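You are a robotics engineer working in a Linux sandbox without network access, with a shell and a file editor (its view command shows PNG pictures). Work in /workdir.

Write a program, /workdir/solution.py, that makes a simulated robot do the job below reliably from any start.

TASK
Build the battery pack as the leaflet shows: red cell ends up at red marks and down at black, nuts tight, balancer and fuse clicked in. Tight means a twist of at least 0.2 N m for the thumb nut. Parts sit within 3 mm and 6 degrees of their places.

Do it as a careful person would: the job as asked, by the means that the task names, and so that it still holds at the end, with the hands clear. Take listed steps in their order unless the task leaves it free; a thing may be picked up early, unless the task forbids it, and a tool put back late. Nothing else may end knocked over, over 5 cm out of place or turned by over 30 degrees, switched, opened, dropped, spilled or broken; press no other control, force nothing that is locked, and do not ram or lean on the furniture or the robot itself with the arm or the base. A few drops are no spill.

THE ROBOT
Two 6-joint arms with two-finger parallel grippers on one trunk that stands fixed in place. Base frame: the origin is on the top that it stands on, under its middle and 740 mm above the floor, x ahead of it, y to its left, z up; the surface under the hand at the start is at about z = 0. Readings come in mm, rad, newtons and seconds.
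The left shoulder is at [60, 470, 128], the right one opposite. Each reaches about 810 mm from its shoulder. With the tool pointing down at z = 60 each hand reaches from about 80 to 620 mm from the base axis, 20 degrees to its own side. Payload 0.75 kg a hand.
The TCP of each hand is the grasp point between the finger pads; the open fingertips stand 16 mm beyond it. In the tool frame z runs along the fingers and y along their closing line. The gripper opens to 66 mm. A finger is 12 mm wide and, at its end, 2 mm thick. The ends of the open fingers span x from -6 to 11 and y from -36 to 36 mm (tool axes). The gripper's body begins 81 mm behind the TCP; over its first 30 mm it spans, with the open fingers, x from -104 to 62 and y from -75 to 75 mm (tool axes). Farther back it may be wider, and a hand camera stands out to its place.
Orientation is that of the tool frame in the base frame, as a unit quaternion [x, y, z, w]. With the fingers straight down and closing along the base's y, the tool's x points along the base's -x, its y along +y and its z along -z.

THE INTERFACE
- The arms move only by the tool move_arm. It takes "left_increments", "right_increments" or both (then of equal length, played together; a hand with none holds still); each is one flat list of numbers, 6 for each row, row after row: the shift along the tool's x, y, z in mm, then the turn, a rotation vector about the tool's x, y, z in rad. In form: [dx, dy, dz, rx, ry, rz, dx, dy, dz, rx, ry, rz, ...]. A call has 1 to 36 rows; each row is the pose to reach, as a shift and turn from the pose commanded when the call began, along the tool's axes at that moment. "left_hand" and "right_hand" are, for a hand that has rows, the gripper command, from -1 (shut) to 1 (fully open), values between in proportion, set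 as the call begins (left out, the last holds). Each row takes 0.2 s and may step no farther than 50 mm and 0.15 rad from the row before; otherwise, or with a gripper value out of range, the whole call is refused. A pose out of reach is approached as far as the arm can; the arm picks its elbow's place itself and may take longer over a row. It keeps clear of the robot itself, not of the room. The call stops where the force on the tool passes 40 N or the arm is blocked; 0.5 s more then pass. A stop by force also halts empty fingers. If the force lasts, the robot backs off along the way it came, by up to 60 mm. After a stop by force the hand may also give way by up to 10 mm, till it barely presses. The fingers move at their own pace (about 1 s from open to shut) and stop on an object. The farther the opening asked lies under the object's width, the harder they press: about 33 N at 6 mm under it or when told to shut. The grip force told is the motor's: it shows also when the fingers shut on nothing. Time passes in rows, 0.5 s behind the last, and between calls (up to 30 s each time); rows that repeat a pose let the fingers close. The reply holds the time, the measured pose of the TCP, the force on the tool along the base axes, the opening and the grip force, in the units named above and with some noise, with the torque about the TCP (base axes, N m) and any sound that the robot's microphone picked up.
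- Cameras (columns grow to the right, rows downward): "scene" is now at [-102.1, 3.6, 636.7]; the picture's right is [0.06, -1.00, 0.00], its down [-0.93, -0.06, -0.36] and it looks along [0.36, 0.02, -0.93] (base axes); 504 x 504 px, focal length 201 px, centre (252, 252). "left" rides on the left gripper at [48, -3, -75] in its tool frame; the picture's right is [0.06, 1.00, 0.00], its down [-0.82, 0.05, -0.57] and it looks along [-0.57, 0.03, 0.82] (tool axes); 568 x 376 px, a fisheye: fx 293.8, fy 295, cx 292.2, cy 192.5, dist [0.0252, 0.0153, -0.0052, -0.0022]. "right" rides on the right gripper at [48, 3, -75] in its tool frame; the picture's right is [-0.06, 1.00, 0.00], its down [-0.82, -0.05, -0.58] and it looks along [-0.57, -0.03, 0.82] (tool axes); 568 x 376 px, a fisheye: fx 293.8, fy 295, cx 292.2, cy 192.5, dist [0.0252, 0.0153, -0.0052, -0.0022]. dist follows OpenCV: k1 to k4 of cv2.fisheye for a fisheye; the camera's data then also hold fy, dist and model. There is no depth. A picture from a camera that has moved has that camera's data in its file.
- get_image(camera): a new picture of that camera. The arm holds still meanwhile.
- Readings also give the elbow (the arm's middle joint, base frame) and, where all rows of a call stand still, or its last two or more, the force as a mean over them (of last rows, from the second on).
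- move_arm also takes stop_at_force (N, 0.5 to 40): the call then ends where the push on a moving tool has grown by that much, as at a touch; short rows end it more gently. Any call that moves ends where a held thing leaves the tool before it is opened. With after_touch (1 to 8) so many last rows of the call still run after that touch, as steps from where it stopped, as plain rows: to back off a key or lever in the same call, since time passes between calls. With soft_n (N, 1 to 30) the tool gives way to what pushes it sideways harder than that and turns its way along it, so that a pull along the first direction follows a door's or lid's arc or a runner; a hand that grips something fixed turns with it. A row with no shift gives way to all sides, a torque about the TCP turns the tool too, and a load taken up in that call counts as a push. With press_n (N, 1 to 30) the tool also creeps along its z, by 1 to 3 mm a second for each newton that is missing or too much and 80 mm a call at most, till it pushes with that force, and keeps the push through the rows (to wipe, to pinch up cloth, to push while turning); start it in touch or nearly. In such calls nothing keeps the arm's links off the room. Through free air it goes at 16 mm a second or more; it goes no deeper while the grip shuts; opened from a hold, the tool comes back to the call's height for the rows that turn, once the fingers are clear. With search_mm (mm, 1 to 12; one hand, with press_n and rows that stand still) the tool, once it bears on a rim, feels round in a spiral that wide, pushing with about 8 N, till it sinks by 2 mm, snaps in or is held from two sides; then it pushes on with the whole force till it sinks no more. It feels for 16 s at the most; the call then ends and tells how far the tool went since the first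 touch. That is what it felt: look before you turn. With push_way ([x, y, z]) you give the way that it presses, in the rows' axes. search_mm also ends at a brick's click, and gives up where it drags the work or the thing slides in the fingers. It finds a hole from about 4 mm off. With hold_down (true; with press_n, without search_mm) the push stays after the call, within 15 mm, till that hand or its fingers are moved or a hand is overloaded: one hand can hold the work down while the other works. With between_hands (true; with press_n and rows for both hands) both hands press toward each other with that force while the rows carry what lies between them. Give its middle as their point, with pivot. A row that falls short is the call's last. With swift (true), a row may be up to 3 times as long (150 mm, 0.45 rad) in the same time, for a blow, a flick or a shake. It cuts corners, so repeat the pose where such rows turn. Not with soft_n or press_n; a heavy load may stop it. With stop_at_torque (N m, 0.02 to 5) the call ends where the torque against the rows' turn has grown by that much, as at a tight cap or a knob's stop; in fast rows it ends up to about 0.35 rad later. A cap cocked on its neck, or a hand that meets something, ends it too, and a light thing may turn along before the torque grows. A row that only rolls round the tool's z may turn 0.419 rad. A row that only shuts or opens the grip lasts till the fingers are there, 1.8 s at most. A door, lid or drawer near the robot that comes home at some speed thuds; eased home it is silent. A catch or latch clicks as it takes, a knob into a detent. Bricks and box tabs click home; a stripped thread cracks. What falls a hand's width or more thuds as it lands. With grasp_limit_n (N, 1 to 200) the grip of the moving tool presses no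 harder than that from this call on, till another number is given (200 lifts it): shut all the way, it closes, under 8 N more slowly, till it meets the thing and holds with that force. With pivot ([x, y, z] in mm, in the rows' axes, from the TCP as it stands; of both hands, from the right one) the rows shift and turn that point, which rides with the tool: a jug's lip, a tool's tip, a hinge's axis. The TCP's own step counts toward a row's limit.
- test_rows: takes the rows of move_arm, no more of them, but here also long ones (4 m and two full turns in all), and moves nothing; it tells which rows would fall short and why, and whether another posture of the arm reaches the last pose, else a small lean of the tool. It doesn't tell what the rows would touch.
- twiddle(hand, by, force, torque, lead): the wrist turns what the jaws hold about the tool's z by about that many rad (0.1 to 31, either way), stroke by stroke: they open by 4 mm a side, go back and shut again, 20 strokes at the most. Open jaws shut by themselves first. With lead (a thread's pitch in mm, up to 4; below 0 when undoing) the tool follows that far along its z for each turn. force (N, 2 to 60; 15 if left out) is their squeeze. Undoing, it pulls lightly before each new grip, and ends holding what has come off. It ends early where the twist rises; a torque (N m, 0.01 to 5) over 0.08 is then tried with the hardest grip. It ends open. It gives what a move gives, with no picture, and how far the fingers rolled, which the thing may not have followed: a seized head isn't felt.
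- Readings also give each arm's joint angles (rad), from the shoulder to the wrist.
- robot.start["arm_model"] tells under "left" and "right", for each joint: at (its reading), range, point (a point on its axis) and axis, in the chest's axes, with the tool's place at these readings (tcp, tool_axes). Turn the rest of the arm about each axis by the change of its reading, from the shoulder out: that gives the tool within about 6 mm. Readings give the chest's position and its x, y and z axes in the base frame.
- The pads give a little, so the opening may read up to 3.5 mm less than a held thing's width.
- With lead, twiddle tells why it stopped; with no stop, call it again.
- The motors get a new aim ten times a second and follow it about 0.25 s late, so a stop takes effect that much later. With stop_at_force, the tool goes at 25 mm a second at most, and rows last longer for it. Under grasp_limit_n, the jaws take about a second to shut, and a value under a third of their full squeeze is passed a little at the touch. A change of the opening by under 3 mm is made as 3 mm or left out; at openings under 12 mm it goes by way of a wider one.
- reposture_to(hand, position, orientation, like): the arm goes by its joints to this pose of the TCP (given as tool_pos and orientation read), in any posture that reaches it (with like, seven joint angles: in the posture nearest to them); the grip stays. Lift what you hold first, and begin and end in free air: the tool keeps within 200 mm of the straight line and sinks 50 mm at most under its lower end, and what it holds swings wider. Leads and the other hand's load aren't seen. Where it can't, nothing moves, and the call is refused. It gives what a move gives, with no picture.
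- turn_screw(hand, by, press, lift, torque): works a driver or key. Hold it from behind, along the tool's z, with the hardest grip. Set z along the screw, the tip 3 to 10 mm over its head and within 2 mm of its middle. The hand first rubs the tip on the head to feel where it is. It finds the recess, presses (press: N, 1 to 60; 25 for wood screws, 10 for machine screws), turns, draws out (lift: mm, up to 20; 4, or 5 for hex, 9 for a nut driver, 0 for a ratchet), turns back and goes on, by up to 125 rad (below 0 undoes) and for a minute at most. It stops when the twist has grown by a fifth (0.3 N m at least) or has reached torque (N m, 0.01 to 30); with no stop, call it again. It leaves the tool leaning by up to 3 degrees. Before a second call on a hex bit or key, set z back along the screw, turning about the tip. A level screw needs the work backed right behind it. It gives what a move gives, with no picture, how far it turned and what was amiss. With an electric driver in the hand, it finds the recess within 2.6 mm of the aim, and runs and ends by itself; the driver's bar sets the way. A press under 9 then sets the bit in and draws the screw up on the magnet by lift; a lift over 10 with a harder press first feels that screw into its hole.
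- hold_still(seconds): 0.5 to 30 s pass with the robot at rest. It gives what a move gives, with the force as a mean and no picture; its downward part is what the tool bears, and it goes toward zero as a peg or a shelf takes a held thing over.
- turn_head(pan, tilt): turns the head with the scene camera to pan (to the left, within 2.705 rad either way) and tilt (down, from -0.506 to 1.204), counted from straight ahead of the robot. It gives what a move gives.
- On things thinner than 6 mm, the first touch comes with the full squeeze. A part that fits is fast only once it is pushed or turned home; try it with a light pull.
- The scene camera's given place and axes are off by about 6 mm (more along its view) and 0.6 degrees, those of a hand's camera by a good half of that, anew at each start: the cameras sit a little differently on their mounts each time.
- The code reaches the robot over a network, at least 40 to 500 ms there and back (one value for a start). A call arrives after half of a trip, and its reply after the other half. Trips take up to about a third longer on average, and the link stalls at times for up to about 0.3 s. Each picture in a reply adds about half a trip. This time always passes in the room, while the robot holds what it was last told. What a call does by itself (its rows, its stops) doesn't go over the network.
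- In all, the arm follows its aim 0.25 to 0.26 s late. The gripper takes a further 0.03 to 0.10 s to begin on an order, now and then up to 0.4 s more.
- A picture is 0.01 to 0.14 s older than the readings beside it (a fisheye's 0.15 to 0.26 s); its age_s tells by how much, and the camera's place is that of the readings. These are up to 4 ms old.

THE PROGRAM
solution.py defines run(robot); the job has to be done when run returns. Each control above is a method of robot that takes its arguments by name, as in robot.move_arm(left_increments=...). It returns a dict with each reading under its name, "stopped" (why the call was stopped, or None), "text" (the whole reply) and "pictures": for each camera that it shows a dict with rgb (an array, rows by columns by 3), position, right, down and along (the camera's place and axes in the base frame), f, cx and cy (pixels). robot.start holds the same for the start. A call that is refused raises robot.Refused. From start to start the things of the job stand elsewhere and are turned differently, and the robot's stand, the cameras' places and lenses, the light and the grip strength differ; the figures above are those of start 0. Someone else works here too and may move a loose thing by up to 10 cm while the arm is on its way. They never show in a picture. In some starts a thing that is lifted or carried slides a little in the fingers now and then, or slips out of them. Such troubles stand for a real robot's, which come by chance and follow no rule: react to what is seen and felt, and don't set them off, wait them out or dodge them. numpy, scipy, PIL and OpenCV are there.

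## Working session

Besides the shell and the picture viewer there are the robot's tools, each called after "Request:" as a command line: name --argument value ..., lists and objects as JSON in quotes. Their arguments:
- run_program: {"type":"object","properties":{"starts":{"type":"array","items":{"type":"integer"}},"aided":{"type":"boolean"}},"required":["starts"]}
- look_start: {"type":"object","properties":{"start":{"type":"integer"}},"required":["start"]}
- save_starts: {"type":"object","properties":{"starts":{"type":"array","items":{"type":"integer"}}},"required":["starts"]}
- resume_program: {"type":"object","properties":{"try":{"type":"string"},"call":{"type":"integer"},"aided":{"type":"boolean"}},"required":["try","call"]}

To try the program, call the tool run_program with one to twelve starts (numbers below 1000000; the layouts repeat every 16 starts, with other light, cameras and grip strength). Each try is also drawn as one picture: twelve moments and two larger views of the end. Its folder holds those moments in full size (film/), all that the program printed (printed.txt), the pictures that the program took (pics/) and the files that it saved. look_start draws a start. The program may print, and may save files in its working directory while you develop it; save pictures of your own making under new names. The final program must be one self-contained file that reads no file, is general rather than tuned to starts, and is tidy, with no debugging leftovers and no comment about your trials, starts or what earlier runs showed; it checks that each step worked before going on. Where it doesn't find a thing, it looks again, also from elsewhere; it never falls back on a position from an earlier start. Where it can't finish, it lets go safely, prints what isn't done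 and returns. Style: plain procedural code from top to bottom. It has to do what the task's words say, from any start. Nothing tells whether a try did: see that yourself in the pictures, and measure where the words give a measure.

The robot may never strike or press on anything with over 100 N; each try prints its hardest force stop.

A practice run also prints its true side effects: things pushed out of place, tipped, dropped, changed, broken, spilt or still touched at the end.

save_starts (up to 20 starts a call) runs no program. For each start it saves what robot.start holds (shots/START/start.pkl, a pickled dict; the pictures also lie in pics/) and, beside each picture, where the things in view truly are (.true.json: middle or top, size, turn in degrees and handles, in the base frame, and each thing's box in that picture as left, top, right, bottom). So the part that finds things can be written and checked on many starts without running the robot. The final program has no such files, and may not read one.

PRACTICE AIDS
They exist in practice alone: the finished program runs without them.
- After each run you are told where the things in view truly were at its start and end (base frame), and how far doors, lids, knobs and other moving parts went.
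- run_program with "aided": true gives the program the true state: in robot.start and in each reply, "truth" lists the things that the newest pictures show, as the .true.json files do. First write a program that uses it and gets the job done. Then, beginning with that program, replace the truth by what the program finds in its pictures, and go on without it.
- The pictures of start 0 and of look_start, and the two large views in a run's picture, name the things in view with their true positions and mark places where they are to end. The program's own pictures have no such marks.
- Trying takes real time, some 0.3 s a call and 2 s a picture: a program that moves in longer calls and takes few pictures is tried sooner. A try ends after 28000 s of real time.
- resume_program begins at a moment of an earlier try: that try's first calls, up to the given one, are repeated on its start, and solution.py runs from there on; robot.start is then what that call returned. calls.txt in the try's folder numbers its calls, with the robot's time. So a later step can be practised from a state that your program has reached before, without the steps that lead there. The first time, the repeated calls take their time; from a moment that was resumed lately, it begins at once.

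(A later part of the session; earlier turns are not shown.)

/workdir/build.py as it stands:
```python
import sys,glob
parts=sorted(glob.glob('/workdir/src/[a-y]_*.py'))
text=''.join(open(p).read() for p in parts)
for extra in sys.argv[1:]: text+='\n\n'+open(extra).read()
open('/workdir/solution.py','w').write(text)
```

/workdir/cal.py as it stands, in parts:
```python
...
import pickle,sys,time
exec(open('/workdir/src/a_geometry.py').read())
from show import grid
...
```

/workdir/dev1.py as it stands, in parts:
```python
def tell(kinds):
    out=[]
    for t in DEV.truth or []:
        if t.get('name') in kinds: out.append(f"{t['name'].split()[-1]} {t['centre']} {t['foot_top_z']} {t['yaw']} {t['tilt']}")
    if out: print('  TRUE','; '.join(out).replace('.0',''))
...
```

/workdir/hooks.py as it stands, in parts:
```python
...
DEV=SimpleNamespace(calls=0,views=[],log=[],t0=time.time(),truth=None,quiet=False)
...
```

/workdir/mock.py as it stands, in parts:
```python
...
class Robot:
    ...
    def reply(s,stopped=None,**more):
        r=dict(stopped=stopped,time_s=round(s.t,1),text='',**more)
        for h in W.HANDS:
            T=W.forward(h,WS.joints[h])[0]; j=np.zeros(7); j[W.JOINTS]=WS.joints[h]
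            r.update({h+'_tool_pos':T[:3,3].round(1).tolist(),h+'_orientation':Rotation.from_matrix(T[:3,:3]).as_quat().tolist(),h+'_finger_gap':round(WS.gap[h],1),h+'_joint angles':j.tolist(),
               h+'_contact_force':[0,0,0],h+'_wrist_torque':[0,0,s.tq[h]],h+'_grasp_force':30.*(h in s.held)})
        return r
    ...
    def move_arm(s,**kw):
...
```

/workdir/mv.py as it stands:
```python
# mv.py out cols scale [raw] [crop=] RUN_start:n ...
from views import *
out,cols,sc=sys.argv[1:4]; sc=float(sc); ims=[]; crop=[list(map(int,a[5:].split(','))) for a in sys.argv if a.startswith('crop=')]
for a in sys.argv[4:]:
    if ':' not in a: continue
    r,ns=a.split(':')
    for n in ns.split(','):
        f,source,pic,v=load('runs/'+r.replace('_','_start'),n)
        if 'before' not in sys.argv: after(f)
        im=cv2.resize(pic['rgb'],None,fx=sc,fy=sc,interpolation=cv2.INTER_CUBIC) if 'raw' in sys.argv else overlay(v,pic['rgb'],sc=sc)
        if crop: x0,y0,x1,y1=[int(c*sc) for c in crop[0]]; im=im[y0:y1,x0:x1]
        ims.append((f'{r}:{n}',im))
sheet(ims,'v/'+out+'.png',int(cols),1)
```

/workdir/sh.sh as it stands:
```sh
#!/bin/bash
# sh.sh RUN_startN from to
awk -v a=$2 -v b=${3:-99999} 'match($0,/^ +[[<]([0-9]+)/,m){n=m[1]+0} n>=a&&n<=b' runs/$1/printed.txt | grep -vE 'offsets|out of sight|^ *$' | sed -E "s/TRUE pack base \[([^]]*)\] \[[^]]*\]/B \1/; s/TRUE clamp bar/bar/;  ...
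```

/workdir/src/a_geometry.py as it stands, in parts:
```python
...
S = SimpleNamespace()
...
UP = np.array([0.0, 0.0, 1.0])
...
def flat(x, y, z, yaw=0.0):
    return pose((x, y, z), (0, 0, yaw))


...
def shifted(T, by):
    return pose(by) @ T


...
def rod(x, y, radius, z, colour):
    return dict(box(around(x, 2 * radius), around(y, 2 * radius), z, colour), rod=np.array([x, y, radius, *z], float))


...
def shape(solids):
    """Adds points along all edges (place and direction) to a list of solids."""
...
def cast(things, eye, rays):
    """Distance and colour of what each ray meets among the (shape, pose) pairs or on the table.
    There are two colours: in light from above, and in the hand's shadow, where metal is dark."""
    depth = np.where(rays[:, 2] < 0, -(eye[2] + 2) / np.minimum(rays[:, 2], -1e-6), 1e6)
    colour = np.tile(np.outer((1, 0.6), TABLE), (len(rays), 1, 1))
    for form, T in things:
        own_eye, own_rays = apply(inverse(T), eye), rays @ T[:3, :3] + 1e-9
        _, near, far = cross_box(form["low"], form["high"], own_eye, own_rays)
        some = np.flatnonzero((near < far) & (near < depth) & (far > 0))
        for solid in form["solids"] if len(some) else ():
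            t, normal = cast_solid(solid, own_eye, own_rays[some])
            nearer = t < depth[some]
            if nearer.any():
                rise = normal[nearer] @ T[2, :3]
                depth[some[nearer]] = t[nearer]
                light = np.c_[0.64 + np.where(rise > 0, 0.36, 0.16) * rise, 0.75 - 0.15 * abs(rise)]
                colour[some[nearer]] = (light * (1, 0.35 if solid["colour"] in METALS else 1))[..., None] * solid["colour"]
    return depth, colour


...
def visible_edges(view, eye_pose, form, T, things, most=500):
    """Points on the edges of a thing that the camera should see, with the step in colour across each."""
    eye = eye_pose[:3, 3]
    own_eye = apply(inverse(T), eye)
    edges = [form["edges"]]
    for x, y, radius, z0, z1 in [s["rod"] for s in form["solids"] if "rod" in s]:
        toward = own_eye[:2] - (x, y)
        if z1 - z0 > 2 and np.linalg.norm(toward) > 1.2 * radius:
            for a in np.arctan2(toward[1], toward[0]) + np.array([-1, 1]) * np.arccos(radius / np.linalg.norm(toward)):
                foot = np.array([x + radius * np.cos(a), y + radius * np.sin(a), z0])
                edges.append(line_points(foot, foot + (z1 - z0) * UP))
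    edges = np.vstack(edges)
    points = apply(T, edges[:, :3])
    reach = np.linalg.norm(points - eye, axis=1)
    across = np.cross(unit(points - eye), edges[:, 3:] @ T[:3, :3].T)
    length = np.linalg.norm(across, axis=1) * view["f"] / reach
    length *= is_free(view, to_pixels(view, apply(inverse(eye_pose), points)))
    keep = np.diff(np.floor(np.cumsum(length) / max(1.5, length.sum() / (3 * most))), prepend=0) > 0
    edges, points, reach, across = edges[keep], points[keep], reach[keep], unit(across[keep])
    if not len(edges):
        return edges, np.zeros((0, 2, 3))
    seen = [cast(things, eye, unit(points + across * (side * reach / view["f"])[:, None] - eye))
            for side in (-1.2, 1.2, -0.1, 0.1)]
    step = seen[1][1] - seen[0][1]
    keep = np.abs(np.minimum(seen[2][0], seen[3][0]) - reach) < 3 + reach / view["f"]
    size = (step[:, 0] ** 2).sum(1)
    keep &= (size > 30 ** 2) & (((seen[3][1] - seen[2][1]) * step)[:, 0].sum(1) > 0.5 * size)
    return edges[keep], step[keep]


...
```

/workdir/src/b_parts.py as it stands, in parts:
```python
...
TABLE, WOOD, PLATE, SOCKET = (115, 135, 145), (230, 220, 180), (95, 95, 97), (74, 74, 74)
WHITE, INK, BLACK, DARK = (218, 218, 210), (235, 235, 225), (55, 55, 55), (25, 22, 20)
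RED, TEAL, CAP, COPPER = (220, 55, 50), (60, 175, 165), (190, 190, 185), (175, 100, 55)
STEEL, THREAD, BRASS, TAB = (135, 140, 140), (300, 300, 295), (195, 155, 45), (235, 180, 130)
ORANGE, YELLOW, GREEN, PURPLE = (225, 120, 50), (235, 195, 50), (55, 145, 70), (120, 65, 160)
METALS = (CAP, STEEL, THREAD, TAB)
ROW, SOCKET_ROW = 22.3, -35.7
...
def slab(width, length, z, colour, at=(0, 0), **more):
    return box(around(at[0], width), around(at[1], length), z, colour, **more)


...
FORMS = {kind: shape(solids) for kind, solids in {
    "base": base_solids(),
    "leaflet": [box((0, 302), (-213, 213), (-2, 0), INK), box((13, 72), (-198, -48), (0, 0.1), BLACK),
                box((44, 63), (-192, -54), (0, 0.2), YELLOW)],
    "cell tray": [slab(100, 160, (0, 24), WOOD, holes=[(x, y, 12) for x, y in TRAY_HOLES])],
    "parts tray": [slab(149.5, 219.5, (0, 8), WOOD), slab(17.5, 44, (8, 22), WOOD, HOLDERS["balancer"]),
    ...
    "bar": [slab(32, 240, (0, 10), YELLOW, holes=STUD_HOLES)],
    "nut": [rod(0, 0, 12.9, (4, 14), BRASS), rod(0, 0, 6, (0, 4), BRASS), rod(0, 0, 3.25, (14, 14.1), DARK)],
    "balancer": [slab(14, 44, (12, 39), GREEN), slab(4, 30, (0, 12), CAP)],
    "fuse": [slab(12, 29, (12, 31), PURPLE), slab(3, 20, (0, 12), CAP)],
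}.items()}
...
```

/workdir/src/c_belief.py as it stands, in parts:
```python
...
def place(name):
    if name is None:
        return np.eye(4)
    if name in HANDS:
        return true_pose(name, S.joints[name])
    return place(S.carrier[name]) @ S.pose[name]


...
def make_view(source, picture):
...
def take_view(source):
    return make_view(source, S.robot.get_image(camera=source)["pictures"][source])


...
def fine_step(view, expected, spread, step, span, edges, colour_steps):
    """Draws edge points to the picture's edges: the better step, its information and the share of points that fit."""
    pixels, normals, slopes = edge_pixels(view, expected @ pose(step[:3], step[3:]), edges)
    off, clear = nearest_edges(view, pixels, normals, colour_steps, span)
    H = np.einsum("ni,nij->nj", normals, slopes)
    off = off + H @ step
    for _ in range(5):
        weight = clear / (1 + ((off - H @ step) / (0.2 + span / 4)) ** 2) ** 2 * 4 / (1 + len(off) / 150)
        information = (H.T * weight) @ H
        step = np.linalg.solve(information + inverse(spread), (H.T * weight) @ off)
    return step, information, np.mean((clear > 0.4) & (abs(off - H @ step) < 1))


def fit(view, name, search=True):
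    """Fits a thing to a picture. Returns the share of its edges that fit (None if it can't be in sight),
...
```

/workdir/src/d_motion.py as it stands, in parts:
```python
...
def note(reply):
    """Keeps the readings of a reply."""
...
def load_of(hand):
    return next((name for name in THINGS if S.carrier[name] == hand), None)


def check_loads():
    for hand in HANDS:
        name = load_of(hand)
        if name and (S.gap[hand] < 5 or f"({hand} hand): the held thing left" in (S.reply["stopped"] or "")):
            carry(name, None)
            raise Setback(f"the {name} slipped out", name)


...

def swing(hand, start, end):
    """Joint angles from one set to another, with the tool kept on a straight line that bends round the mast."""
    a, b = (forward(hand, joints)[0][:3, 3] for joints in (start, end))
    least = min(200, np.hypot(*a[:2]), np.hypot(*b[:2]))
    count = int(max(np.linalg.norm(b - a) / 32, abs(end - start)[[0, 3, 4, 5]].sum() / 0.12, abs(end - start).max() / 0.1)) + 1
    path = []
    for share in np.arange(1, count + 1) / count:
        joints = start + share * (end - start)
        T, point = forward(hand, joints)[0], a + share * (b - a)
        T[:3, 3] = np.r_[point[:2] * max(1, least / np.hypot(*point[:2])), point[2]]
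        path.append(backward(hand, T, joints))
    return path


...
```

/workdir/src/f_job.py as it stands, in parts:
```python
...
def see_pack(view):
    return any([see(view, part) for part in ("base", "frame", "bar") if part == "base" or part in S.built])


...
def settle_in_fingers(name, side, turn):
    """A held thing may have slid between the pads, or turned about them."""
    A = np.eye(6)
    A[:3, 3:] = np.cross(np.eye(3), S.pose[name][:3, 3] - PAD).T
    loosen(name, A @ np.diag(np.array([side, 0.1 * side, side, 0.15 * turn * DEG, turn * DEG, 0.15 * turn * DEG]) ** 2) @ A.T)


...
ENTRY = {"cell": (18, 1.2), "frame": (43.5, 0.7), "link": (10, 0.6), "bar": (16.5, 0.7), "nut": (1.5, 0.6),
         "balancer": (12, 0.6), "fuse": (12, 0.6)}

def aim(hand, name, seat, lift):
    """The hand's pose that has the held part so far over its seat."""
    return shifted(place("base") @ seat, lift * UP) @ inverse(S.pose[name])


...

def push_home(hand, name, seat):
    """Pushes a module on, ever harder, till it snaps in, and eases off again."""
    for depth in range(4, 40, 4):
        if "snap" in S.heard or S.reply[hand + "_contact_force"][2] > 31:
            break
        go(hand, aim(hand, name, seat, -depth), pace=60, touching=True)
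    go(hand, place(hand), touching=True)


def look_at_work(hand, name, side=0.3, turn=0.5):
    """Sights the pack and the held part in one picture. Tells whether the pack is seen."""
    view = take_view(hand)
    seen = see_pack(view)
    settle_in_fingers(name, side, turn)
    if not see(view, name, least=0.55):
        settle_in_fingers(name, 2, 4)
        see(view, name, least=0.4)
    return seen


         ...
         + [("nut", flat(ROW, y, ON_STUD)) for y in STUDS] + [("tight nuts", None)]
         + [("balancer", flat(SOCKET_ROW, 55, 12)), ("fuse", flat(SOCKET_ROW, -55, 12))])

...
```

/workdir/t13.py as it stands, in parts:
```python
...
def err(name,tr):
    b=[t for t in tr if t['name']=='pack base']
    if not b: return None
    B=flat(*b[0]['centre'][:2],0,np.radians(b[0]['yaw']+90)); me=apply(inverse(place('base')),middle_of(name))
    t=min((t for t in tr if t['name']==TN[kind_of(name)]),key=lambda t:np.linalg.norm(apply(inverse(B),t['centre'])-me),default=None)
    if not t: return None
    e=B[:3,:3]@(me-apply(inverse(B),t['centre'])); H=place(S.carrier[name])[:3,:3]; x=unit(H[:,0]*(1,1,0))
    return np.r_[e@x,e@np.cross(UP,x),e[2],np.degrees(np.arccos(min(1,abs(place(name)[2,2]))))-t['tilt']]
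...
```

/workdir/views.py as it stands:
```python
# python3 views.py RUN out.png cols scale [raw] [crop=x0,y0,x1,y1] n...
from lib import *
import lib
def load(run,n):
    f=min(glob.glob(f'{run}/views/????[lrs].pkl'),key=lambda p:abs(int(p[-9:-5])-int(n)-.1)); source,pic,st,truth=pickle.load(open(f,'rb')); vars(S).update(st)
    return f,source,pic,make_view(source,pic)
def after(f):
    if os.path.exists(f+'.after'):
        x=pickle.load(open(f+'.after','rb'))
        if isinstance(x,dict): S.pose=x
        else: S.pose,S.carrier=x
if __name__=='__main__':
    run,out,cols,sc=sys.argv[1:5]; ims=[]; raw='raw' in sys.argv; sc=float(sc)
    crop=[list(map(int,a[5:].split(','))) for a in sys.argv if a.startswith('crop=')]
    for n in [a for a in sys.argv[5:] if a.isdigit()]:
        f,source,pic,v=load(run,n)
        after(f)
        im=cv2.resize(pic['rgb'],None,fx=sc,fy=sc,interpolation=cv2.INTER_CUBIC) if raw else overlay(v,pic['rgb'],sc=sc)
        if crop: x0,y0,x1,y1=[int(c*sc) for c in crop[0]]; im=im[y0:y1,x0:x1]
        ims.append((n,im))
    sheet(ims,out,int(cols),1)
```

```bash
cd /workdir; W=130 ./sh.sh 026_start18 0 9 | grep -v "cell [0-9]"; echo; W=130 ./sh.sh 026_start27 256 275; python3 mv.py a 3 1 026_18:2 026_27:2,315 026_21:191
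```

```text
 <0> bar: 1.00 step [ 0.3 0.4 -0.4 -0.2 -0.1 -0.1] 
 <0> FIND bar True [ 31.8 -230.7 -0. ] 
 <0> parts tray: 0.86 step [-1.7 0.4 5.3 0.2 -0.7 -1.2] 
 <0> FIND parts tray True [ 209.8 -246.2 0.1] 
 <0> base: 0.89 step [-1.7 -1.5 3.6 0.3 0. 0.6] 
 <0> FIND base True [198.5 59.3 0.1] 
 <0> cell tray: 0.97 step [ 0.1 -0.2 -0.9 -0.1 -0. -0.6] 
 <0> FIND cell tray True [194.5 305.4 -0.1] 
 <0> frame: 0.99 step [ 0.1 -0.1 -0.4 -0. -0. 0. ] 
 <0> FIND frame True [ 13.9 214.3 -0.1] 
 <0> leaflet: 0.79 step [ 0.1 1.8 -2.1 0. 0.2 -0.4] 
 <0> FIND leaflet True [386.1 -93.3 -0.1] 
 [1] r r11 {h: 1.0} t=19 p=[236.3, -259.7, 241.8] F=[6.2, 6, 2.9] gap=66 
 <2> parts tray: 0.87 step [ 13.2 -10.1 -2. -1.1 -0.6 2.9] 
 <2> base: 0.87 step [-1. 0.6 2.2 0.2 0.2 -0. ] 
 <2> balancer: 0.64 step [-1.4 -1. 0. -0. -0.7 0.2] 
 <2> fuse: 0.58 step [-1.6 0.1 0. -0. -0.2 0.2] 
 <2> link 1: 0.73 step [-0.5 0.6 0.1 0. -0. -2.8] 
 <2> FIND link 1 True [ 196.8 -172.4 7.4] 
 <2> link 2: 0.58 step [-0.7 -0.7 0. 0.1 -0.1 -6.5] 
 <2> FIND link 2 True [ 163.3 -313. 7.8] 
 <2> FIND link 3 False [ 0. 0. -5000.] 
 <2> nut 1: 0.86 step [ 0.1 0.2 -0.1 0. 0. 0.5] 
 <2> FIND nut 1 True [ 257.1 -307.4 7.8] 
 <2> nut 2: 0.59 step [ 0. -0.5 -0. 0. 0.1 -1.2] 
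 <2> FIND nut 2 True [ 212.2 -343.3 8. ] 
 [3] l r11 {h: 1.0} t=31.6 p=[220, 307.1, 229.3] F=[4.5, -5.6, 2.1] gap=66 
 <4> cell tray: 0.97 step [-13.5 -4.6 6.6 -1. 2.1 -0.8] 
 <4> base: 0.91 step [-1. -1.1 2.7 -0.2 0.8 -0. ] 
 [5] r r9 {h: 1.0} t=35.6 p=[249.2, -258.5, 195.6] F=[1.1, 0.7, 4.3] gap=66 
 <6> parts tray: 0.92 step [ 0.3 0.4 -0.6 -0.1 -0. -0. ] 
 <6> FIND link 3 False [ 0. 0. -5000.] 
 <6> FIND link 3 False [ 0. 0. -5000.] 
 <6> FIND link 3 False [ 0. 0. -5000.] 
 <6> FIND link 3 False [ 0. 0. -5000.] 
 [7] r r7 {h: 1.0} t=57.4 p=[267.6, -282.4, 201.2] F=[-1, 1, -5.1] gap=66 
 <8> parts tray: 0.96 step [ 0.7 0.7 0.3 0. -0.1 -0. ] 
 <8> FIND link 3 False [ 0. 0. -5000.] 
 <8> FIND link 3 False [ 0. 0. -5000.] 
 <8> link 3: 0.57 step [ 0. 0.3 0.4 4.9 0.1 -0. ] 
 <8> FIND link 3 True [ 192.5 -244. 15.9] 
 [9] l r14 {h: 1.0} t=77.9 p=[230, 61.3, 234.2] F=[-5.4, 11.5, -5.5] gap=66 

 [256] r r4 t=473.3 p=[221.4, -392, 44.1] F=[1.7, -1.7, 4.3] gap=31.8 
 <257> parts tray: 1.00 step [-0.8 1.1 0.4 0.1 -0. 0.3] 
 <257> link 1: 0.89 step [-0.1 -0. 0.2 0.1 -0.1 -0.1] 
 [258] r r2 t=474.9 p=[219.9, -392.9, 47.9] F=[5.4, 5.4, -0.9] gap=31.8 
 [259] r r5 t=476.6 p=[217.6, -392.8, 27.5] F=[0.7, 0.2, 3.1] gap=31.8 
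 [260] r r2 t=477.6 p=[218.4, -393.5, 27.4] F=[-4.5, -3.7, -2.4] gap=31.8 
 [261] r r2 {h: -1.0} t=479 p=[218.7, -393.4, 27.6] F=[-3.3, -0.4, 1.1] gap=15 
 [262] r r5 t=480.6 p=[219.1, -392.7, 54.3] F=[-0.5, -1.6, -5.8] gap=15 
 [263] r r26 t=486.7 p=[195.7, 1.5, 135.2] F=[0.1, -1.2, 1.6] gap=15 
 <264> base: 0.92 step [ 7.2 2.5 4.4 0.6 -0.6 -0.6] 
 <264> frame: 0.96 step [-0. 0.4 -0. -0.2 -0. 0. ] 
 <264> link 1: 0.91 step [ 0. 0.4 -0.3 -0.9 -0.1 0.4] 
 [265] r r3 t=490.1 p=[202.7, 3.3, 125.1] F=[4.8, 13.7, 1.6] gap=15 
 <266> base: 0.92 step [ 0.6 -0. 0.1 0. -0.1 -0. ] 
 <266> frame: 0.95 step [-0. 0.1 0. 0. -0. -0. ] 
 <266> link 1: 0.81 step [-0. 0. 0. 0. 0.1 -0. ] 
 [267] r r2 t=491.7 p=[200.4, 3.8, 123.6] F=[4.6, 14.2, -0.2] gap=15 
 [268] r r2 t=492.7 p=[200.1, 2.9, 123.2] F=[4.9, 13.1, 1.8] gap=15 
 [269] r r4 t=494.1 p=[199.2, 2.9, 118.5] F=[-0.2, -3.2, 1] gap=15 
 [270] r r4 t=495.7 p=[200.2, 3.3, 108.7] F=[-0.5, 0.4, 2.3] gap=15 
 [271] r r2 t=496.7 p=[200.4, 3.1, 108.1] F=[-0.3, 1.6, 4.5] gap=15 
 <272> base: 0.93 step [-0.6 -0.3 0.1 -0.1 0. 0.1] 
 <272> frame: 0.93 step [ 0.2 -0. -0. 0. 0.1 -0.1] 
 <272> link 1: 0.81 step [-0.1 -0.2 0.4 -0.2 0.3 -0.1] 
 [273] r r2 {h: -0.242} t=499.4 p=[200.4, 3.1, 107.7] F=[-0.4, 1.5, 0.9] gap=24.9 
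 [274] r r5 t=501 p=[200.5, 0.7, 151.9] F=[0.1, -0.6, -5.4] gap=24.9 
 <275> base: 0.94 step [ 0.4 0.2 -0. 0. -0. -0.1] 
 <275> frame: 0.98 step [ 0.3 -0. 0.1 0. 0.1 -0.1] 
 <275> link 1: 0.81 step [ 0.4 -0. -1.1 -0.1 -0.4 -0.3] 
== mark 8 call 275 t=501 real=1272
--- 9 link
```

View /workdir/v/a.png

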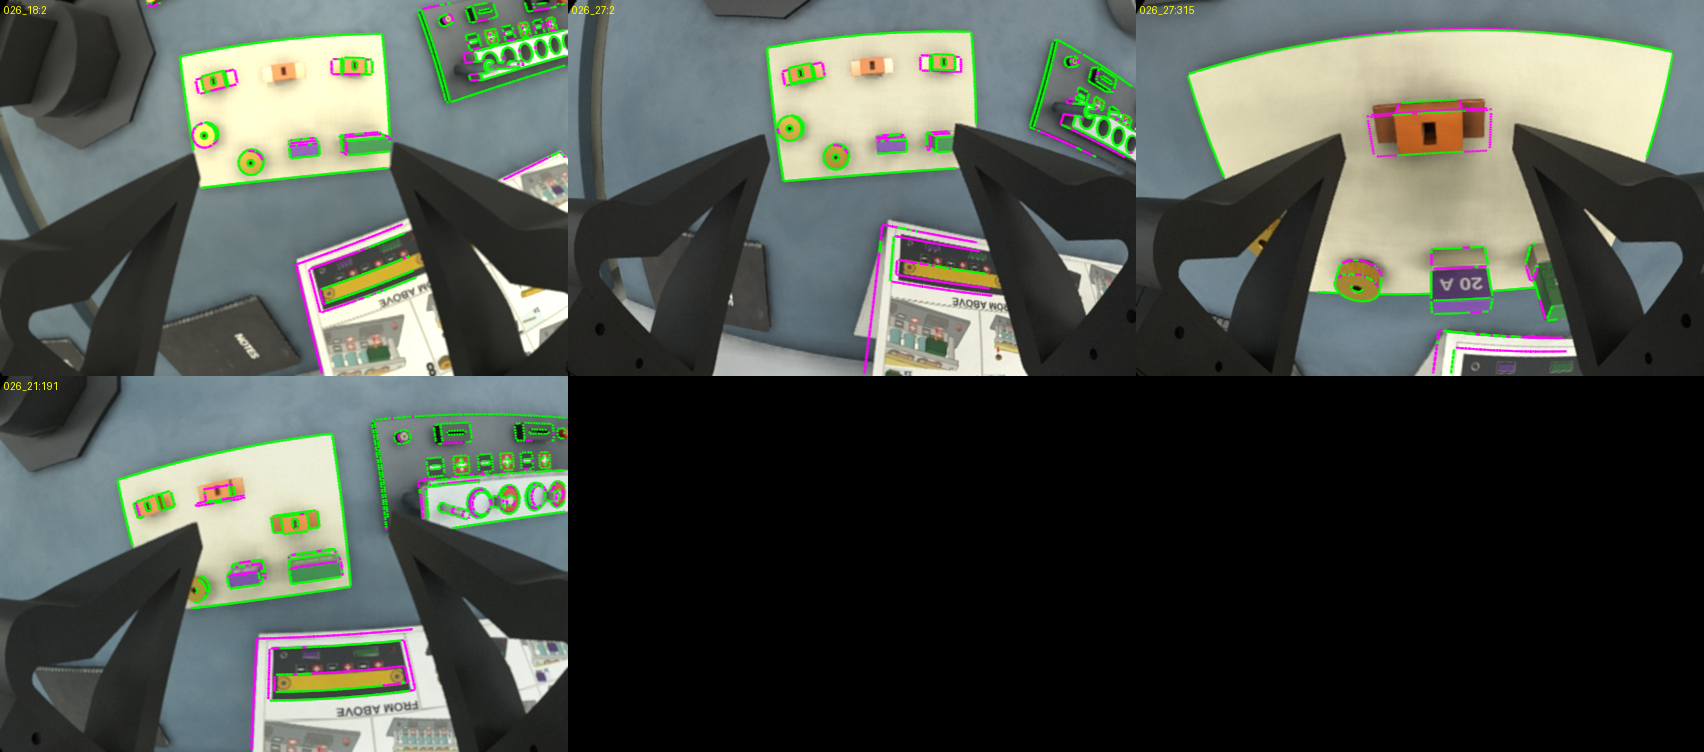

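```bash
cd /workdir; cat > t15.py <<'E'
import re,glob,sys,numpy as np,collections
D=collections.defaultdict(list)
for d in sorted(glob.glob(f'runs/{sys.argv[1]}_start*')):
    step='survey'
    for l in open(d+'/printed.txt'):
        if l.startswith('---'): step=l.split()[2]
        if l.startswith('Setback'): break
        m=re.match(r' +<(\d+)> ([a-z ]+?)( \d)?: ([\d.]+)',l)
        if m: D[m[2],step].append((float(m[4]),d.split('start')[1]+':'+m[1]))
for k in sorted(D):
    v=sorted(D[k]); print(k,len(v),'med',v[len(v)//2][0],' '.join(f'{a}@{b}' for a,b in v[:3] if a<0.62))
E
python3 t15.py 026; grep -A25 Traceback /tmp/q1.txt | tail -8 | cut -c1-160; grep -A25 Traceback /tmp/q5.txt | tail -8| cut -c1-160
```

```text
('balancer', 'balancer') 6 med 0.82 
('balancer', 'fuse') 1 med 0.87 
('balancer', 'survey') 12 med 0.83 0.4@19:2 0.59@16:2
('bar', 'balancer') 2 med 0.85 
('bar', 'bar') 76 med 0.99 
('bar', 'fuse') 4 med 0.68 0.58@17:652
('bar', 'nut') 177 med 0.86 0.0@16:414 0.01@16:408 0.04@23:393
('bar', 'survey') 14 med 0.99 
('bar', 'tight') 105 med 0.82 0.22@22:490 0.24@26:564 0.24@26:569
('base', 'balancer') 4 med 0.82 
('base', 'bar') 52 med 0.98 
('base', 'cell') 312 med 0.89 
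('base', 'frame') 61 med 0.89 
('base', 'fuse') 5 med 0.83 
('base', 'link') 130 med 0.94 
('base', 'nut') 177 med 0.92 0.13@23:393 0.15@16:408 0.18@16:414
('base', 'survey') 47 med 0.92 
('base', 'tight') 105 med 0.86 0.39@22:630 0.54@22:581 0.55@22:641
('cell', 'cell') 518 med 0.75 0.32@24:90 0.35@16:143 0.36@24:90
('cell', 'survey') 72 med 0.94 0.61@23:4
('cell tray', 'cell') 144 med 0.93 
('cell tray', 'survey') 24 med 0.94 
('frame', 'balancer') 3 med 0.52 0.46@17:621 0.52@17:605 0.54@17:607
('frame', 'bar') 8 med 0.98 
('frame', 'frame') 105 med 0.87 0.07@27:191 0.08@27:189 0.08@27:191
('frame', 'fuse') 4 med 0.41 0.0@17:646 0.38@17:634 0.41@17:632
('frame', 'link') 130 med 0.93 0.31@23:193 0.54@16:195 0.57@26:243
('frame', 'nut') 102 med 0.68 0.0@22:367 0.28@23:393 0.39@22:347
('frame', 'survey') 18 med 1.0 
('frame', 'tight') 96 med 0.68 0.34@22:509 0.37@17:501 0.38@22:545
('fuse', 'fuse') 7 med 0.64 0.58@17:624 0.6@17:634 0.61@17:646
('fuse', 'survey') 12 med 0.85 0.47@25:2 0.58@18:2 0.59@19:2
('leaflet', 'survey') 12 med 0.77 
('link', 'link') 189 med 0.82 0.05@21:187 0.37@27:279 0.56@19:202
('link', 'survey') 36 med 0.64 0.53@16:2 0.53@25:2 0.57@16:2
('nut', 'nut') 130 med 0.79 0.45@16:309 0.45@16:309 0.45@19:307
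('nut', 'survey') 24 med 0.86 0.59@18:2
('parts tray', 'balancer') 2 med 0.96 
('parts tray', 'fuse') 2 med 0.95 
('parts tray', 'link') 59 med 0.91 
('parts tray', 'nut') 32 med 0.96 
('parts tray', 'survey') 28 med 0.91 
  File "mocksol", line 1766, in body
  File "mocksol", line 1677, in run
  File "mocksol", line 1634, in persist
  File "mocksol", line 1666, in inspect
KeyError: 'bar'
                                                                                                                                                                
real 301 calls 78
{'frame': [-130.0, 108.0, 0.0], 'bar': [-117.0, -316.0, 0.0], 'balancer': [105.0, -258.0, 10.0], 'fuse': [131.0, -316.0, 10.0], 'cell 1': [61.0, 268.0, 5.0], 'c
  File "mocksol", line 1764, in body
  File "mocksol", line 1675, in run
  File "mocksol", line 1632, in persist
  File "mocksol", line 1664, in inspect
KeyError: 'balancer'
                                                                                                                                                                
real 91 calls 92
{'frame': [22.0, 0.0, 72.0], 'bar': [22.0, 0.0, 99.0], 'balancer': [-20.0, -228.0, 10.0], 'fuse': [-43.0, -286.0, 10.0], 'cell 1': [22.0, -45.0, 15.0], 'cell 2'
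```

```bash
cd /workdir; python3 - <<'E'
import re
p='src/a_geometry.py'; s=open(p).read()
s=s.replace('''    There are two colours: in light from above, and in the hand's shadow, where metal is dark."""''','''    There are three colours: in light from above, in the hand's shadow, where metal is dark, and where metal glares."""''')
s=s.replace("np.outer((1, 0.6), TABLE)","np.outer((1, 0.6, 1), TABLE)")
s=s.replace('''                light = np.c_[0.64 + np.where(rise > 0, 0.36, 0.16) * rise, 0.75 - 0.15 * abs(rise)]
                colour[some[nearer]] = (light * (1, 0.35 if solid["colour"] in METALS else 1))[..., None] * solid["colour"]
''','''                lit, own = 0.64 + np.where(rise > 0, 0.36, 0.16) * rise, np.array(solid["colour"])
                looks = (own, 0.35 * own, WOOD) if solid["colour"] in METALS else (own, own, own)
                colour[some[nearer]] = np.c_[lit, 0.75 - 0.15 * abs(rise), lit][..., None] * np.array(looks)
''')
s=s.replace("return edges, np.zeros((0, 2, 3))","return edges, np.zeros((0, 3, 3))")
open(p,'w').write(s)
p='src/c_belief.py'; s=open(p).read()
s=s.replace('''    return step, information, np.mean((clear > 0.4) & (abs(off - H @ step) < 1))
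''','''    found, due = (clear > 0.4) & (abs(off - H @ step) < 1), np.linalg.norm(colour_steps[:, -1], axis=1) > 30
    return step, information, found.sum() / max(10, (found | due).sum())
''')
open(p,'w').write(s)
E
cat > t16.py <<'E'
# bias of the in-hand fit for shape variants
from t13 import *
kind=sys.argv[1]; R=[r for i in (0,1) for r in pickle.load(open(f'/tmp/rows{i}.pkl','rb')).get(kind,[])]
V={'nut':{(r,t):[rod(0,0,r,(4,t),BRASS),rod(0,0,6,(0,4),BRASS),rod(0,0,b,(t,t+.1),DARK)] for r,t,b in((12.9,14,3.25),(12.6,14,3.2),(12.3,14,3.1),(12.6,13.5,3.1))},
   'balancer':{(w,l):[slab(w,l,(12,39),GREEN),slab(4,30,(0,12),CAP)] for w,l in((14,44),(13.6,43.4),(13.2,43))},
   'fuse':{(w,l):[slab(w,l,(12,31),PURPLE),slab(3,20,(0,12),CAP)] for w,l in((12,29),(11.6,28.4),(11.2,28))}}[kind]
out={k:[] for k in V}
for f,*_ in R[:14]:
    source,pic,st,tr=pickle.load(open(f,'rb')); vars(S).update(st); name=load_of(source); v=make_view(source,pic); see_pack(v); P,C=dict(S.pose),S.cov.copy()
    for k,sol in V.items():
        FORMS[kind]=shape(sol); S.pose,S.cov=dict(P),C.copy(); settle_in_fingers(name,4,4); sh,_=fit(v,name); out[k].append(np.r_[err(name,tr),sh])
for k,v in out.items(): print(kind,k,np.median(v,0),np.std(v,0))
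E
export OMP_NUM_THREADS=1; python3 t16.py nut & (python3 t16.py balancer; python3 t16.py fuse); wait
```

```text
balancer (14, 44) [-1.68  0.16 -3.88  0.43  0.72] [1.08 0.54 0.36 0.38 0.06]
balancer (13.6, 43.4) [ 0.18  0.15 -1.94  0.41  0.78] [0.31 0.64 0.14 0.99 0.09]
balancer (13.2, 43) [ 0.63  0.15 -0.93  0.95  0.8 ] [0.87 0.61 0.75 1.05 0.1 ]
fuse (12, 29) [-1.    0.65 -5.57  0.01  0.55] [1.21 0.53 1.42 1.26 0.02]
fuse (11.6, 28.4) [ 0.38  0.65 -1.67  1.9   0.69] [1.2  0.7  1.05 1.84 0.01]
fuse (11.2, 28) [1.41 0.57 1.44 1.08 0.64] [1.33 0.79 1.27 1.9  0.06]
nut (12.9, 14) [-1.1   0.21 -3.68  1.6   0.85] [0.4  0.76 0.77 0.35 0.04]
nut (12.6, 14) [-0.13  0.14 -1.99  1.21  0.85] [0.4  0.72 0.71 0.42 0.04]
nut (12.3, 14) [ 0.81  0.12 -0.31  0.74  0.86] [0.4  0.7  0.68 0.44 0.04]
nut (12.6, 13.5) [ 0.22  0.13 -1.4   1.81  0.83] [0.36 0.74 0.77 0.42 0.04]
```

```bash
cd /workdir; cp -r src src_old4; python3 - <<'E'
def sub(p,a,b,n=1):
    s=open('src/'+p).read(); assert s.count(a)>=1,(p,a); open('src/'+p,'w').write(s.replace(a,b))
sub('b_parts.py','rod(0, 0, 12.9, (4, 14), BRASS), rod(0, 0, 6, (0, 4), BRASS), rod(0, 0, 3.25,','rod(0, 0, 12.55, (4, 14), BRASS), rod(0, 0, 6, (0, 4), BRASS), rod(0, 0, 3.2,')
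sub('b_parts.py','slab(14, 44, (12, 39), GREEN)','slab(13.6, 43.4, (12, 39), GREEN)')
sub('b_parts.py','slab(12, 29, (12, 31), PURPLE)','slab(11.6, 28.4, (12, 31), PURPLE)')
sub('f_job.py','flat(SOCKET_ROW, 55, 12)), ("fuse", flat(SOCKET_ROW, -55, 12))','flat(SOCKET_ROW, 55, 14)), ("fuse", flat(SOCKET_ROW, -55, 14))')
sub('f_job.py','"balancer": (12, 0.6), "fuse": (12, 0.6)','"balancer": (10, 0.6), "fuse": (10, 0.6)')
sub('d_motion.py','''def swing(''','''def feel_down(hand, force):
    """Feels round with what the hand holds till it sinks, and pushes it on with a force."""
    note(S.robot.move_arm(**{hand + "_increments": [0.0] * 12}, press_n=force, search_mm=4,
                          push_way=(-UP @ place(hand)[:3, :3]).tolist()))
    S.aim[hand], S.slack[hand] = S.joints[hand], np.zeros(6)
    check_loads()


def swing(''')
s=open('src/f_job.py').read(); a=s.index('def push_home'); b=s.index('def look_at_work')
s=s[:a]+'''def push_home(hand):
    """Pushes a module on, ever harder, till it snaps in."""
    for force in (16, 23, 30):
        if "snap" not in S.heard:
            feel_down(hand, force)


'''+s[b:]
s=s.replace("push_home(hand, name, seat)","push_home(hand)")
open('src/f_job.py','w').write(s)
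E
cat > exp9.py <<'E'
STEPS=STEPS[-2:]
def inspect(): return []
_lower=lower; DEV.k=0
def lower(hand,name,seat):
    rng=np.random.default_rng(int(abs(S.robot.start['left_tool_pos'][0])*10)+DEV.k); DEV.k+=1
    a=rng.uniform(0,6.3); off=2.0*np.array([np.cos(a),np.sin(a),0]); print('OFFSET',off)
    _lower(hand,name,shifted(seat,off))
_feel=feel_down
def feel_down(hand,force):
    _feel(hand,force); print('FEEL',force,[l for l in S.reply['text'].split('\n') if not l.startswith(('left','right','chest','head'))])
    take_view(hand); tell(('pack base','balancer module','fuse'))
E
python3 build.py hooks.py dev1.py exp9.py
```

```text
(no output)
```

Request:
run_program --starts '[18,22,26,27]' --aided true

```text
start 18: the program ran to its end; ended at 162 s after 58 calls; force stops 0; side effects: none; picture: runs/027_start18/film.png
truly, at the start (base frame, mm): pack base middle [206.0, 56.0, 58.0], turned -89.0 degrees; round cell middle [229.0, 305.0, 40.0], turned -84.0 degrees; round cell middle [169.0, 351.0, 40.0], turned -34.0 degrees; round cell middle [179.0, 248.0, 40.0], turned 16.0 degrees; round cell middle [235.0, 253.0, 40.0], turned 66.0 degrees; round cell middle [174.0, 300.0, 40.0], turned 116.0 degrees; round cell middle [224.0, 357.0, 40.0], turned 166.0 degrees; cell frame middle [21.0, 209.0, 12.0], turned -119.0 degrees; clamp bar middle [32.0, -236.0, 5.0], turned -91.0 degrees; cell link middle [196.0, -173.0, 15.0], turned -106.0 degrees; cell link middle [180.0, -243.0, 15.0], turned -102.0 degrees; cell link middle [163.0, -313.0, 15.0], turned -98.0 degrees; thumb nut middle [257.0, -308.0, 15.0], turned -103.0 degrees; thumb nut middle [212.0, -344.0, 15.0], turned -103.0 degrees; balancer module middle [275.0, -189.0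, 30.0], turned -103.0 degrees; fuse middle [260.0, -250.0, 26.0], turned -103.0 degrees
truly, at the end (base frame, mm): pack base middle [206.0, 57.0, 58.0], turned -89.0 degrees; round cell middle [229.0, 305.0, 40.0], turned -84.0 degrees; round cell middle [169.0, 351.0, 40.0], turned -34.0 degrees; round cell middle [179.0, 248.0, 40.0], turned 16.0 degrees; round cell middle [235.0, 253.0, 40.0], turned 66.0 degrees; round cell middle [174.0, 300.0, 40.0], turned 116.0 degrees; round cell middle [224.0, 357.0, 40.0], turned 166.0 degrees; cell frame middle [21.0, 209.0, 12.0], turned -119.0 degrees; clamp bar middle [32.0, -236.0, 5.0], turned -91.0 degrees; cell link middle [196.0, -173.0, 15.0], turned -106.0 degrees; cell link middle [179.0, -243.0, 15.0], turned -102.0 degrees; cell link middle [162.0, -313.0, 15.0], turned -98.0 degrees; thumb nut middle [256.0, -308.0, 15.0], turned -103.0 degrees; thumb nut middle [212.0, -344.0, 15.0], turned -103.0 degrees; balancer module middle [168.0, 110.0, 34.0], turned -88.0 degrees; fuse middle [171.0, 1.0, 30.0], turned -89.0 degrees
, -4.6, 86.6] F=[0.4, -0.3, -6.1] gap=20.8  
   <57> right offsets [-0.7  0.1 -0.1  1.5 -1.2  1.8]
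   <57> base: 0.84  step [-0.4  0.4 -0.1  0.   0.   0.1] (0.4s)
   <57> fuse: 0.92  step [-0.1 -0.2 -1.4  1.5  0.6 -0.5] (0.8s)
== mark 1 call 57 t=155.4 real=294
  TRUE base [206, 57, 58] [0, 116] -89 0; bar [32, -236, 5] [0, 10] -91 0; nut [256, -308, 15] [8, 22] -103 0; nut [212, -344, 15] [8, 22] -103 0; module [168, 110, 34] [14, 53] -88 0; fuse [171, 1, 30] [14, 46] -89 2
The pack is built.
   [58] move r r21  t=162.0 p=[227.0, -385.3, 198.5] F=[3.6, 4.4, 4.2] gap=20.8  
                                                                                                                                                                                                                                                                                                                                                                                                                                                                                                                                                                                                                                                                                                                                                                                                                                                                                                                                                                                                                                                                                                                                                                                                                                                                                                                                                                                                                                                                                                                                                                                                                                                                                                                                                                                                                                                                                                                                                                            
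real 299 calls 58

start 22: the program ran to its end; ended at 175 s after 60 calls; force stops 0; side effects: none; picture: runs/027_start22/film.png
truly, at the start (base frame, mm): pack base middle [203.0, 95.0, 58.0], turned -93.0 degrees; round cell middle [250.0, 348.0, 40.0], turned -102.0 degrees; round cell middle [207.0, 411.0, 40.0], turned -52.0 degrees; round cell middle [184.0, 309.0, 40.0], turned -2.0 degrees; round cell middle [239.0, 297.0, 40.0], turned 48.0 degrees; round cell middle [195.0, 360.0, 40.0], turned 98.0 degrees; round cell middle [261.0, 399.0, 40.0], turned 148.0 degrees; cell frame middle [-13.0, 224.0, 12.0], turned -96.0 degrees; clamp bar middle [64.0, -237.0, 5.0], turned -85.0 degrees; cell link middle [151.0, -152.0, 15.0], turned -84.0 degrees; cell link middle [162.0, -223.0, 15.0], turned -80.0 degrees; cell link middle [173.0, -294.0, 15.0], turned -76.0 degrees; thumb nut middle [258.0, -254.0, 15.0], turned -81.0 degrees; thumb nut middle [230.0, -304.0, 15.0], turned -81.0 degrees; balancer module middle [229.0, -137.0, 30.0], turned -81.0 degrees; fuse middle [239.0, -199.0, 26.0], turned -81.0 degrees
truly, at the end (base frame, mm): pack base middle [203.0, 95.0, 58.0], turned -93.0 degrees; round cell middle [250.0, 348.0, 40.0], turned -102.0 degrees; round cell middle [207.0, 411.0, 40.0], turned -52.0 degrees; round cell middle [184.0, 309.0, 40.0], turned -2.0 degrees; round cell middle [239.0, 297.0, 40.0], turned 48.0 degrees; round cell middle [195.0, 360.0, 40.0], turned 98.0 degrees; round cell middle [261.0, 399.0, 40.0], turned 148.0 degrees; cell frame middle [-13.0, 224.0, 12.0], turned -96.0 degrees; clamp bar middle [64.0, -237.0, 5.0], turned -85.0 degrees; cell link middle [152.0, -152.0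, 15.0], turned -84.0 degrees; cell link middle [163.0, -223.0, 15.0], turned -80.0 degrees; cell link middle [174.0, -294.0, 15.0], turned -76.0 degrees; thumb nut middle [259.0, -254.0, 15.0], turned -81.0 degrees; thumb nut middle [231.0, -304.0, 15.0], turned -81.0 degrees; balancer module middle [171.0, 153.0, 34.0], turned -94.0 degrees; fuse middle [164.0, 43.0, 30.0], turned -93.0 degrees
.1, 50.5, 87.4] F=[0.1, 3.6, -4.4] gap=20.9  
   <59> right offsets [-0.7 -0.1 -0.2  0.6  2.1 -1.4]
   <59> base: 0.81  step [-0.5 -0.3 -0.  -0.1 -0.   0.1] (0.5s)
   <59> fuse: 0.98  step [-0.1 -0.4 -1.5  0.3 -0.4  0.4] (0.7s)
== mark 1 call 59 t=168.3 real=305
  TRUE base [203, 95, 58] [0, 116] -93 0; bar [64, -237, 5] [0, 10] -85 0; nut [259, -254, 15] [8, 22] -81 0; nut [231, -304, 15] [8, 22] -81 0; module [171, 153, 34] [14, 53] -94 0; fuse [164, 43, 30] [14, 46] -93 1
The pack is built.
   [60] move r r20  t=174.9 p=[232.0, -375.6, 197.1] F=[4.2, 5.0, 2.2] gap=20.9  
                                                                                                                                                                                                                                                                                                                                                                                                                                                                                                                                                                                                                                                                                                                                                                                                                                                                                                                                                                                                                                                                                                                                                                                                                                                                                                                                                                                                                                                                           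                                                                                                                                                                                                                                                                                                                                                                                                                                                                                                 
real 311 calls 60

start 26: the program ran to its end; ended at 186 s after 59 calls; force stops 0; side effects: none; picture: runs/027_start26/film.png
truly, at the start (base frame, mm): pack base middle [214.0, 51.0, 58.0], turned -90.0 degrees; round cell middle [273.0, 301.0, 40.0], turned -104.0 degrees; round cell middle [231.0, 365.0, 40.0], turned -54.0 degrees; round cell middle [206.0, 264.0, 40.0], turned -4.0 degrees; round cell middle [260.0, 251.0, 40.0], turned 46.0 degrees; round cell middle [218.0, 315.0, 40.0], turned 96.0 degrees; round cell middle [285.0, 352.0, 40.0], turned 146.0 degrees; cell frame middle [76.0, 195.0, 12.0], turned -111.0 degrees; clamp bar middle [60.0, -182.0, 5.0], turned -68.0 degrees; cell link middle [214.0, -146.0, 15.0], turned -102.0 degrees; cell link middle [203.0, -217.0, 15.0], turned -98.0 degrees; cell link middle [192.0, -288.0, 15.0], turned -94.0 degrees; thumb nut middle [285.0, -276.0, 15.0], turned -99.0 degrees; thumb nut middle [243.0, -315.0, 15.0], turned -99.0 degrees; balancer module middle [294.0, -156.0, 30.0], turned -99.0 degrees; fuse middle [284.0, -218.0, 26.0], turned -99.0 degrees
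truly, at the end (base frame, mm): pack base middle [214.0, 51.0, 58.0], turned -90.0 degrees; round cell middle [273.0, 301.0, 40.0], turned -104.0 degrees; round cell middle [231.0, 365.0, 40.0], turned -54.0 degrees; round cell middle [206.0, 264.0, 40.0], turned -4.0 degrees; round cell middle [260.0, 251.0, 40.0], turned 46.0 degrees; round cell middle [218.0, 315.0, 40.0], turned 96.0 degrees; round cell middle [285.0, 352.0, 40.0], turned 146.0 degrees; cell frame middle [76.0, 195.0, 12.0], turned -111.0 degrees; clamp bar middle [60.0, -182.0, 5.0], turned -68.0 degrees; cell link middle [215.0, -147.0, 15.0], turned -102.0 degrees; cell link middle [204.0, -218.0, 15.0], turned -98.0 degrees; cell link middle [192.0, -289.0, 15.0], turned -94.0 degrees; thumb nut middle [285.0, -277.0, 15.0], turned -99.0 degrees; thumb nut middle [243.0, -316.0, 15.0], turned -99.0 degrees; balancer module middle [178.0, 107.0, 34.0], turned 90.0 degrees; fuse middle [178.0, -3.0, 29.0], turned -91.0 degrees
, -11.5, 88.2] F=[-0.3, -1.5, -5.6] gap=20.8  
   <58> right offsets [ 0.7 -0.1  0.4 -2.1 -2.8  0.1]
   <58> base: 0.88  step [-0.1  0.2  0.   0.  -0.   0. ] (0.5s)
   <58> fuse: 0.95  step [-0.6 -0.1 -2.2 -0.7  0.6 -0.5] (0.7s)
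== mark 1 call 58 t=179.5 real=320
  TRUE base [214, 51, 58] [0, 116] -90 0; bar [60, -182, 5] [0, 10] -68 0; nut [285, -277, 15] [8, 22] -99 0; nut [243, -316, 15] [8, 22] -99 0; module [178, 107, 34] [14, 54] 90 2; fuse [178, -3, 29] [14, 45] -91 0
The pack is built.
   [59] move r r21  t=186.1 p=[218.4, -378.9, 203.2] F=[4.0, 4.2, 3.1] gap=20.8  
                                                                                                                                                                                                                                                                                                                                                                                                                                                                                                                                                                                                                                                                                                                                                                                                                                                                                                                                                                                                                                                                                                                                                                                                                                                                                                                                                                                                                                                                                                                                                                                                                                                                                                                                                                                                                                                                                                                                                                            
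real 327 calls 59

start 27: the program ran to its end; ended at 297 s after 104 calls; force stops 0; side effects: none; picture: runs/027_start27/film.png
truly, at the start (base frame, mm): pack base middle [178.0, 1.0, 58.0], turned -94.0 degrees; round cell middle [310.0, 255.0, 40.0], turned -90.0 degrees; round cell middle [254.0, 307.0, 40.0], turned -40.0 degrees; round cell middle [254.0, 203.0, 40.0], turned 10.0 degrees; round cell middle [310.0, 203.0, 40.0], turned 60.0 degrees; round cell middle [254.0, 255.0, 40.0], turned 110.0 degrees; round cell middle [310.0, 307.0, 40.0], turned 160.0 degrees; cell frame middle [122.0, 284.0, 12.0], turned -106.0 degrees; clamp bar middle [-3.0, -183.0, 5.0], turned -80.0 degrees; cell link middle [183.0, -257.0, 15.0], turned -78.0 degrees; cell link middle [201.0, -326.0, 15.0], turned -74.0 degrees; cell link middle [220.0, -396.0, 15.0], turned -70.0 degrees; thumb nut middle [300.0, -346.0, 15.0], turned -75.0 degrees; thumb nut middle [278.0, -399.0, 15.0], turned -75.0 degrees; balancer module middle [259.0, -233.0, 30.0], turned -75.0 degrees; fuse middle [276.0, -294.0, 26.0], turned -75.0 degrees
truly, at the end (base frame, mm): pack base middle [178.0, 2.0, 58.0], turned -95.0 degrees; round cell middle [310.0, 255.0, 40.0], turned -90.0 degrees; round cell middle [254.0, 307.0, 40.0], turned -40.0 degrees; round cell middle [254.0, 203.0, 40.0], turned 10.0 degrees; round cell middle [310.0, 203.0, 40.0], turned 60.0 degrees; round cell middle [254.0, 255.0, 40.0], turned 110.0 degrees; round cell middle [310.0, 307.0, 40.0], turned 160.0 degrees; cell frame middle [122.0, 284.0, 12.0], turned -106.0 degrees; clamp bar middle [-3.0, -183.0, 5.0], turned -80.0 degrees; cell link middle [181.0, -258.0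, 15.0], turned -78.0 degrees; cell link middle [200.0, -327.0, 15.0], turned -74.0 degrees; cell link middle [219.0, -397.0, 15.0], turned -70.0 degrees; thumb nut middle [299.0, -347.0, 15.0], turned -75.0 degrees; thumb nut middle [277.0, -400.0, 15.0], turned -75.0 degrees; balancer module middle [146.0, 59.0, 34.0], turned -94.0 degrees; fuse middle [138.0, -50.0, 29.0], turned -95.0 degrees
7.8, 93.3] F=[0.8, 0.5, -4.8] gap=21.0  
   <103> right offsets [-0.2  0.2  0.4 -0.4  0.1  0.8]
   <103> base: 0.85  step [ 0.8  0.2  0.5  0.  -0.2 -0.1] (0.6s)
   <103> fuse: 0.94  step [-0.1 -0.4 -2.2 -0.9 -0.  -0.9] (0.7s)
== mark 1 call 103 t=291.1 real=527
  TRUE base [178, 2, 58] [0, 116] -95 0; bar [-3, -183, 5] [0, 10] -80 0; nut [299, -347, 15] [8, 22] -75 0; nut [277, -400, 15] [8, 22] -75 0; module [146, 59, 34] [14, 54] -94 2; fuse [138, -50, 29] [14, 45] -95 0
The pack is built.
   [104] move r r20  t=297.3 p=[229.2, -379.0, 200.6] F=[3.8, 4.0, 3.7] gap=21.0  
                                                                                                                                                                                                                                                                                                                                                                                                                                                                                                                                                                                                                                                                                                                                                                                                                                                                                                                                                                                                                                                                                                                                                                                                                                                                                                                                                                                                                                                                            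                                                                                                                                                                                                                                                                                                                                                                                                                                                                                                
real 532 calls 104
```

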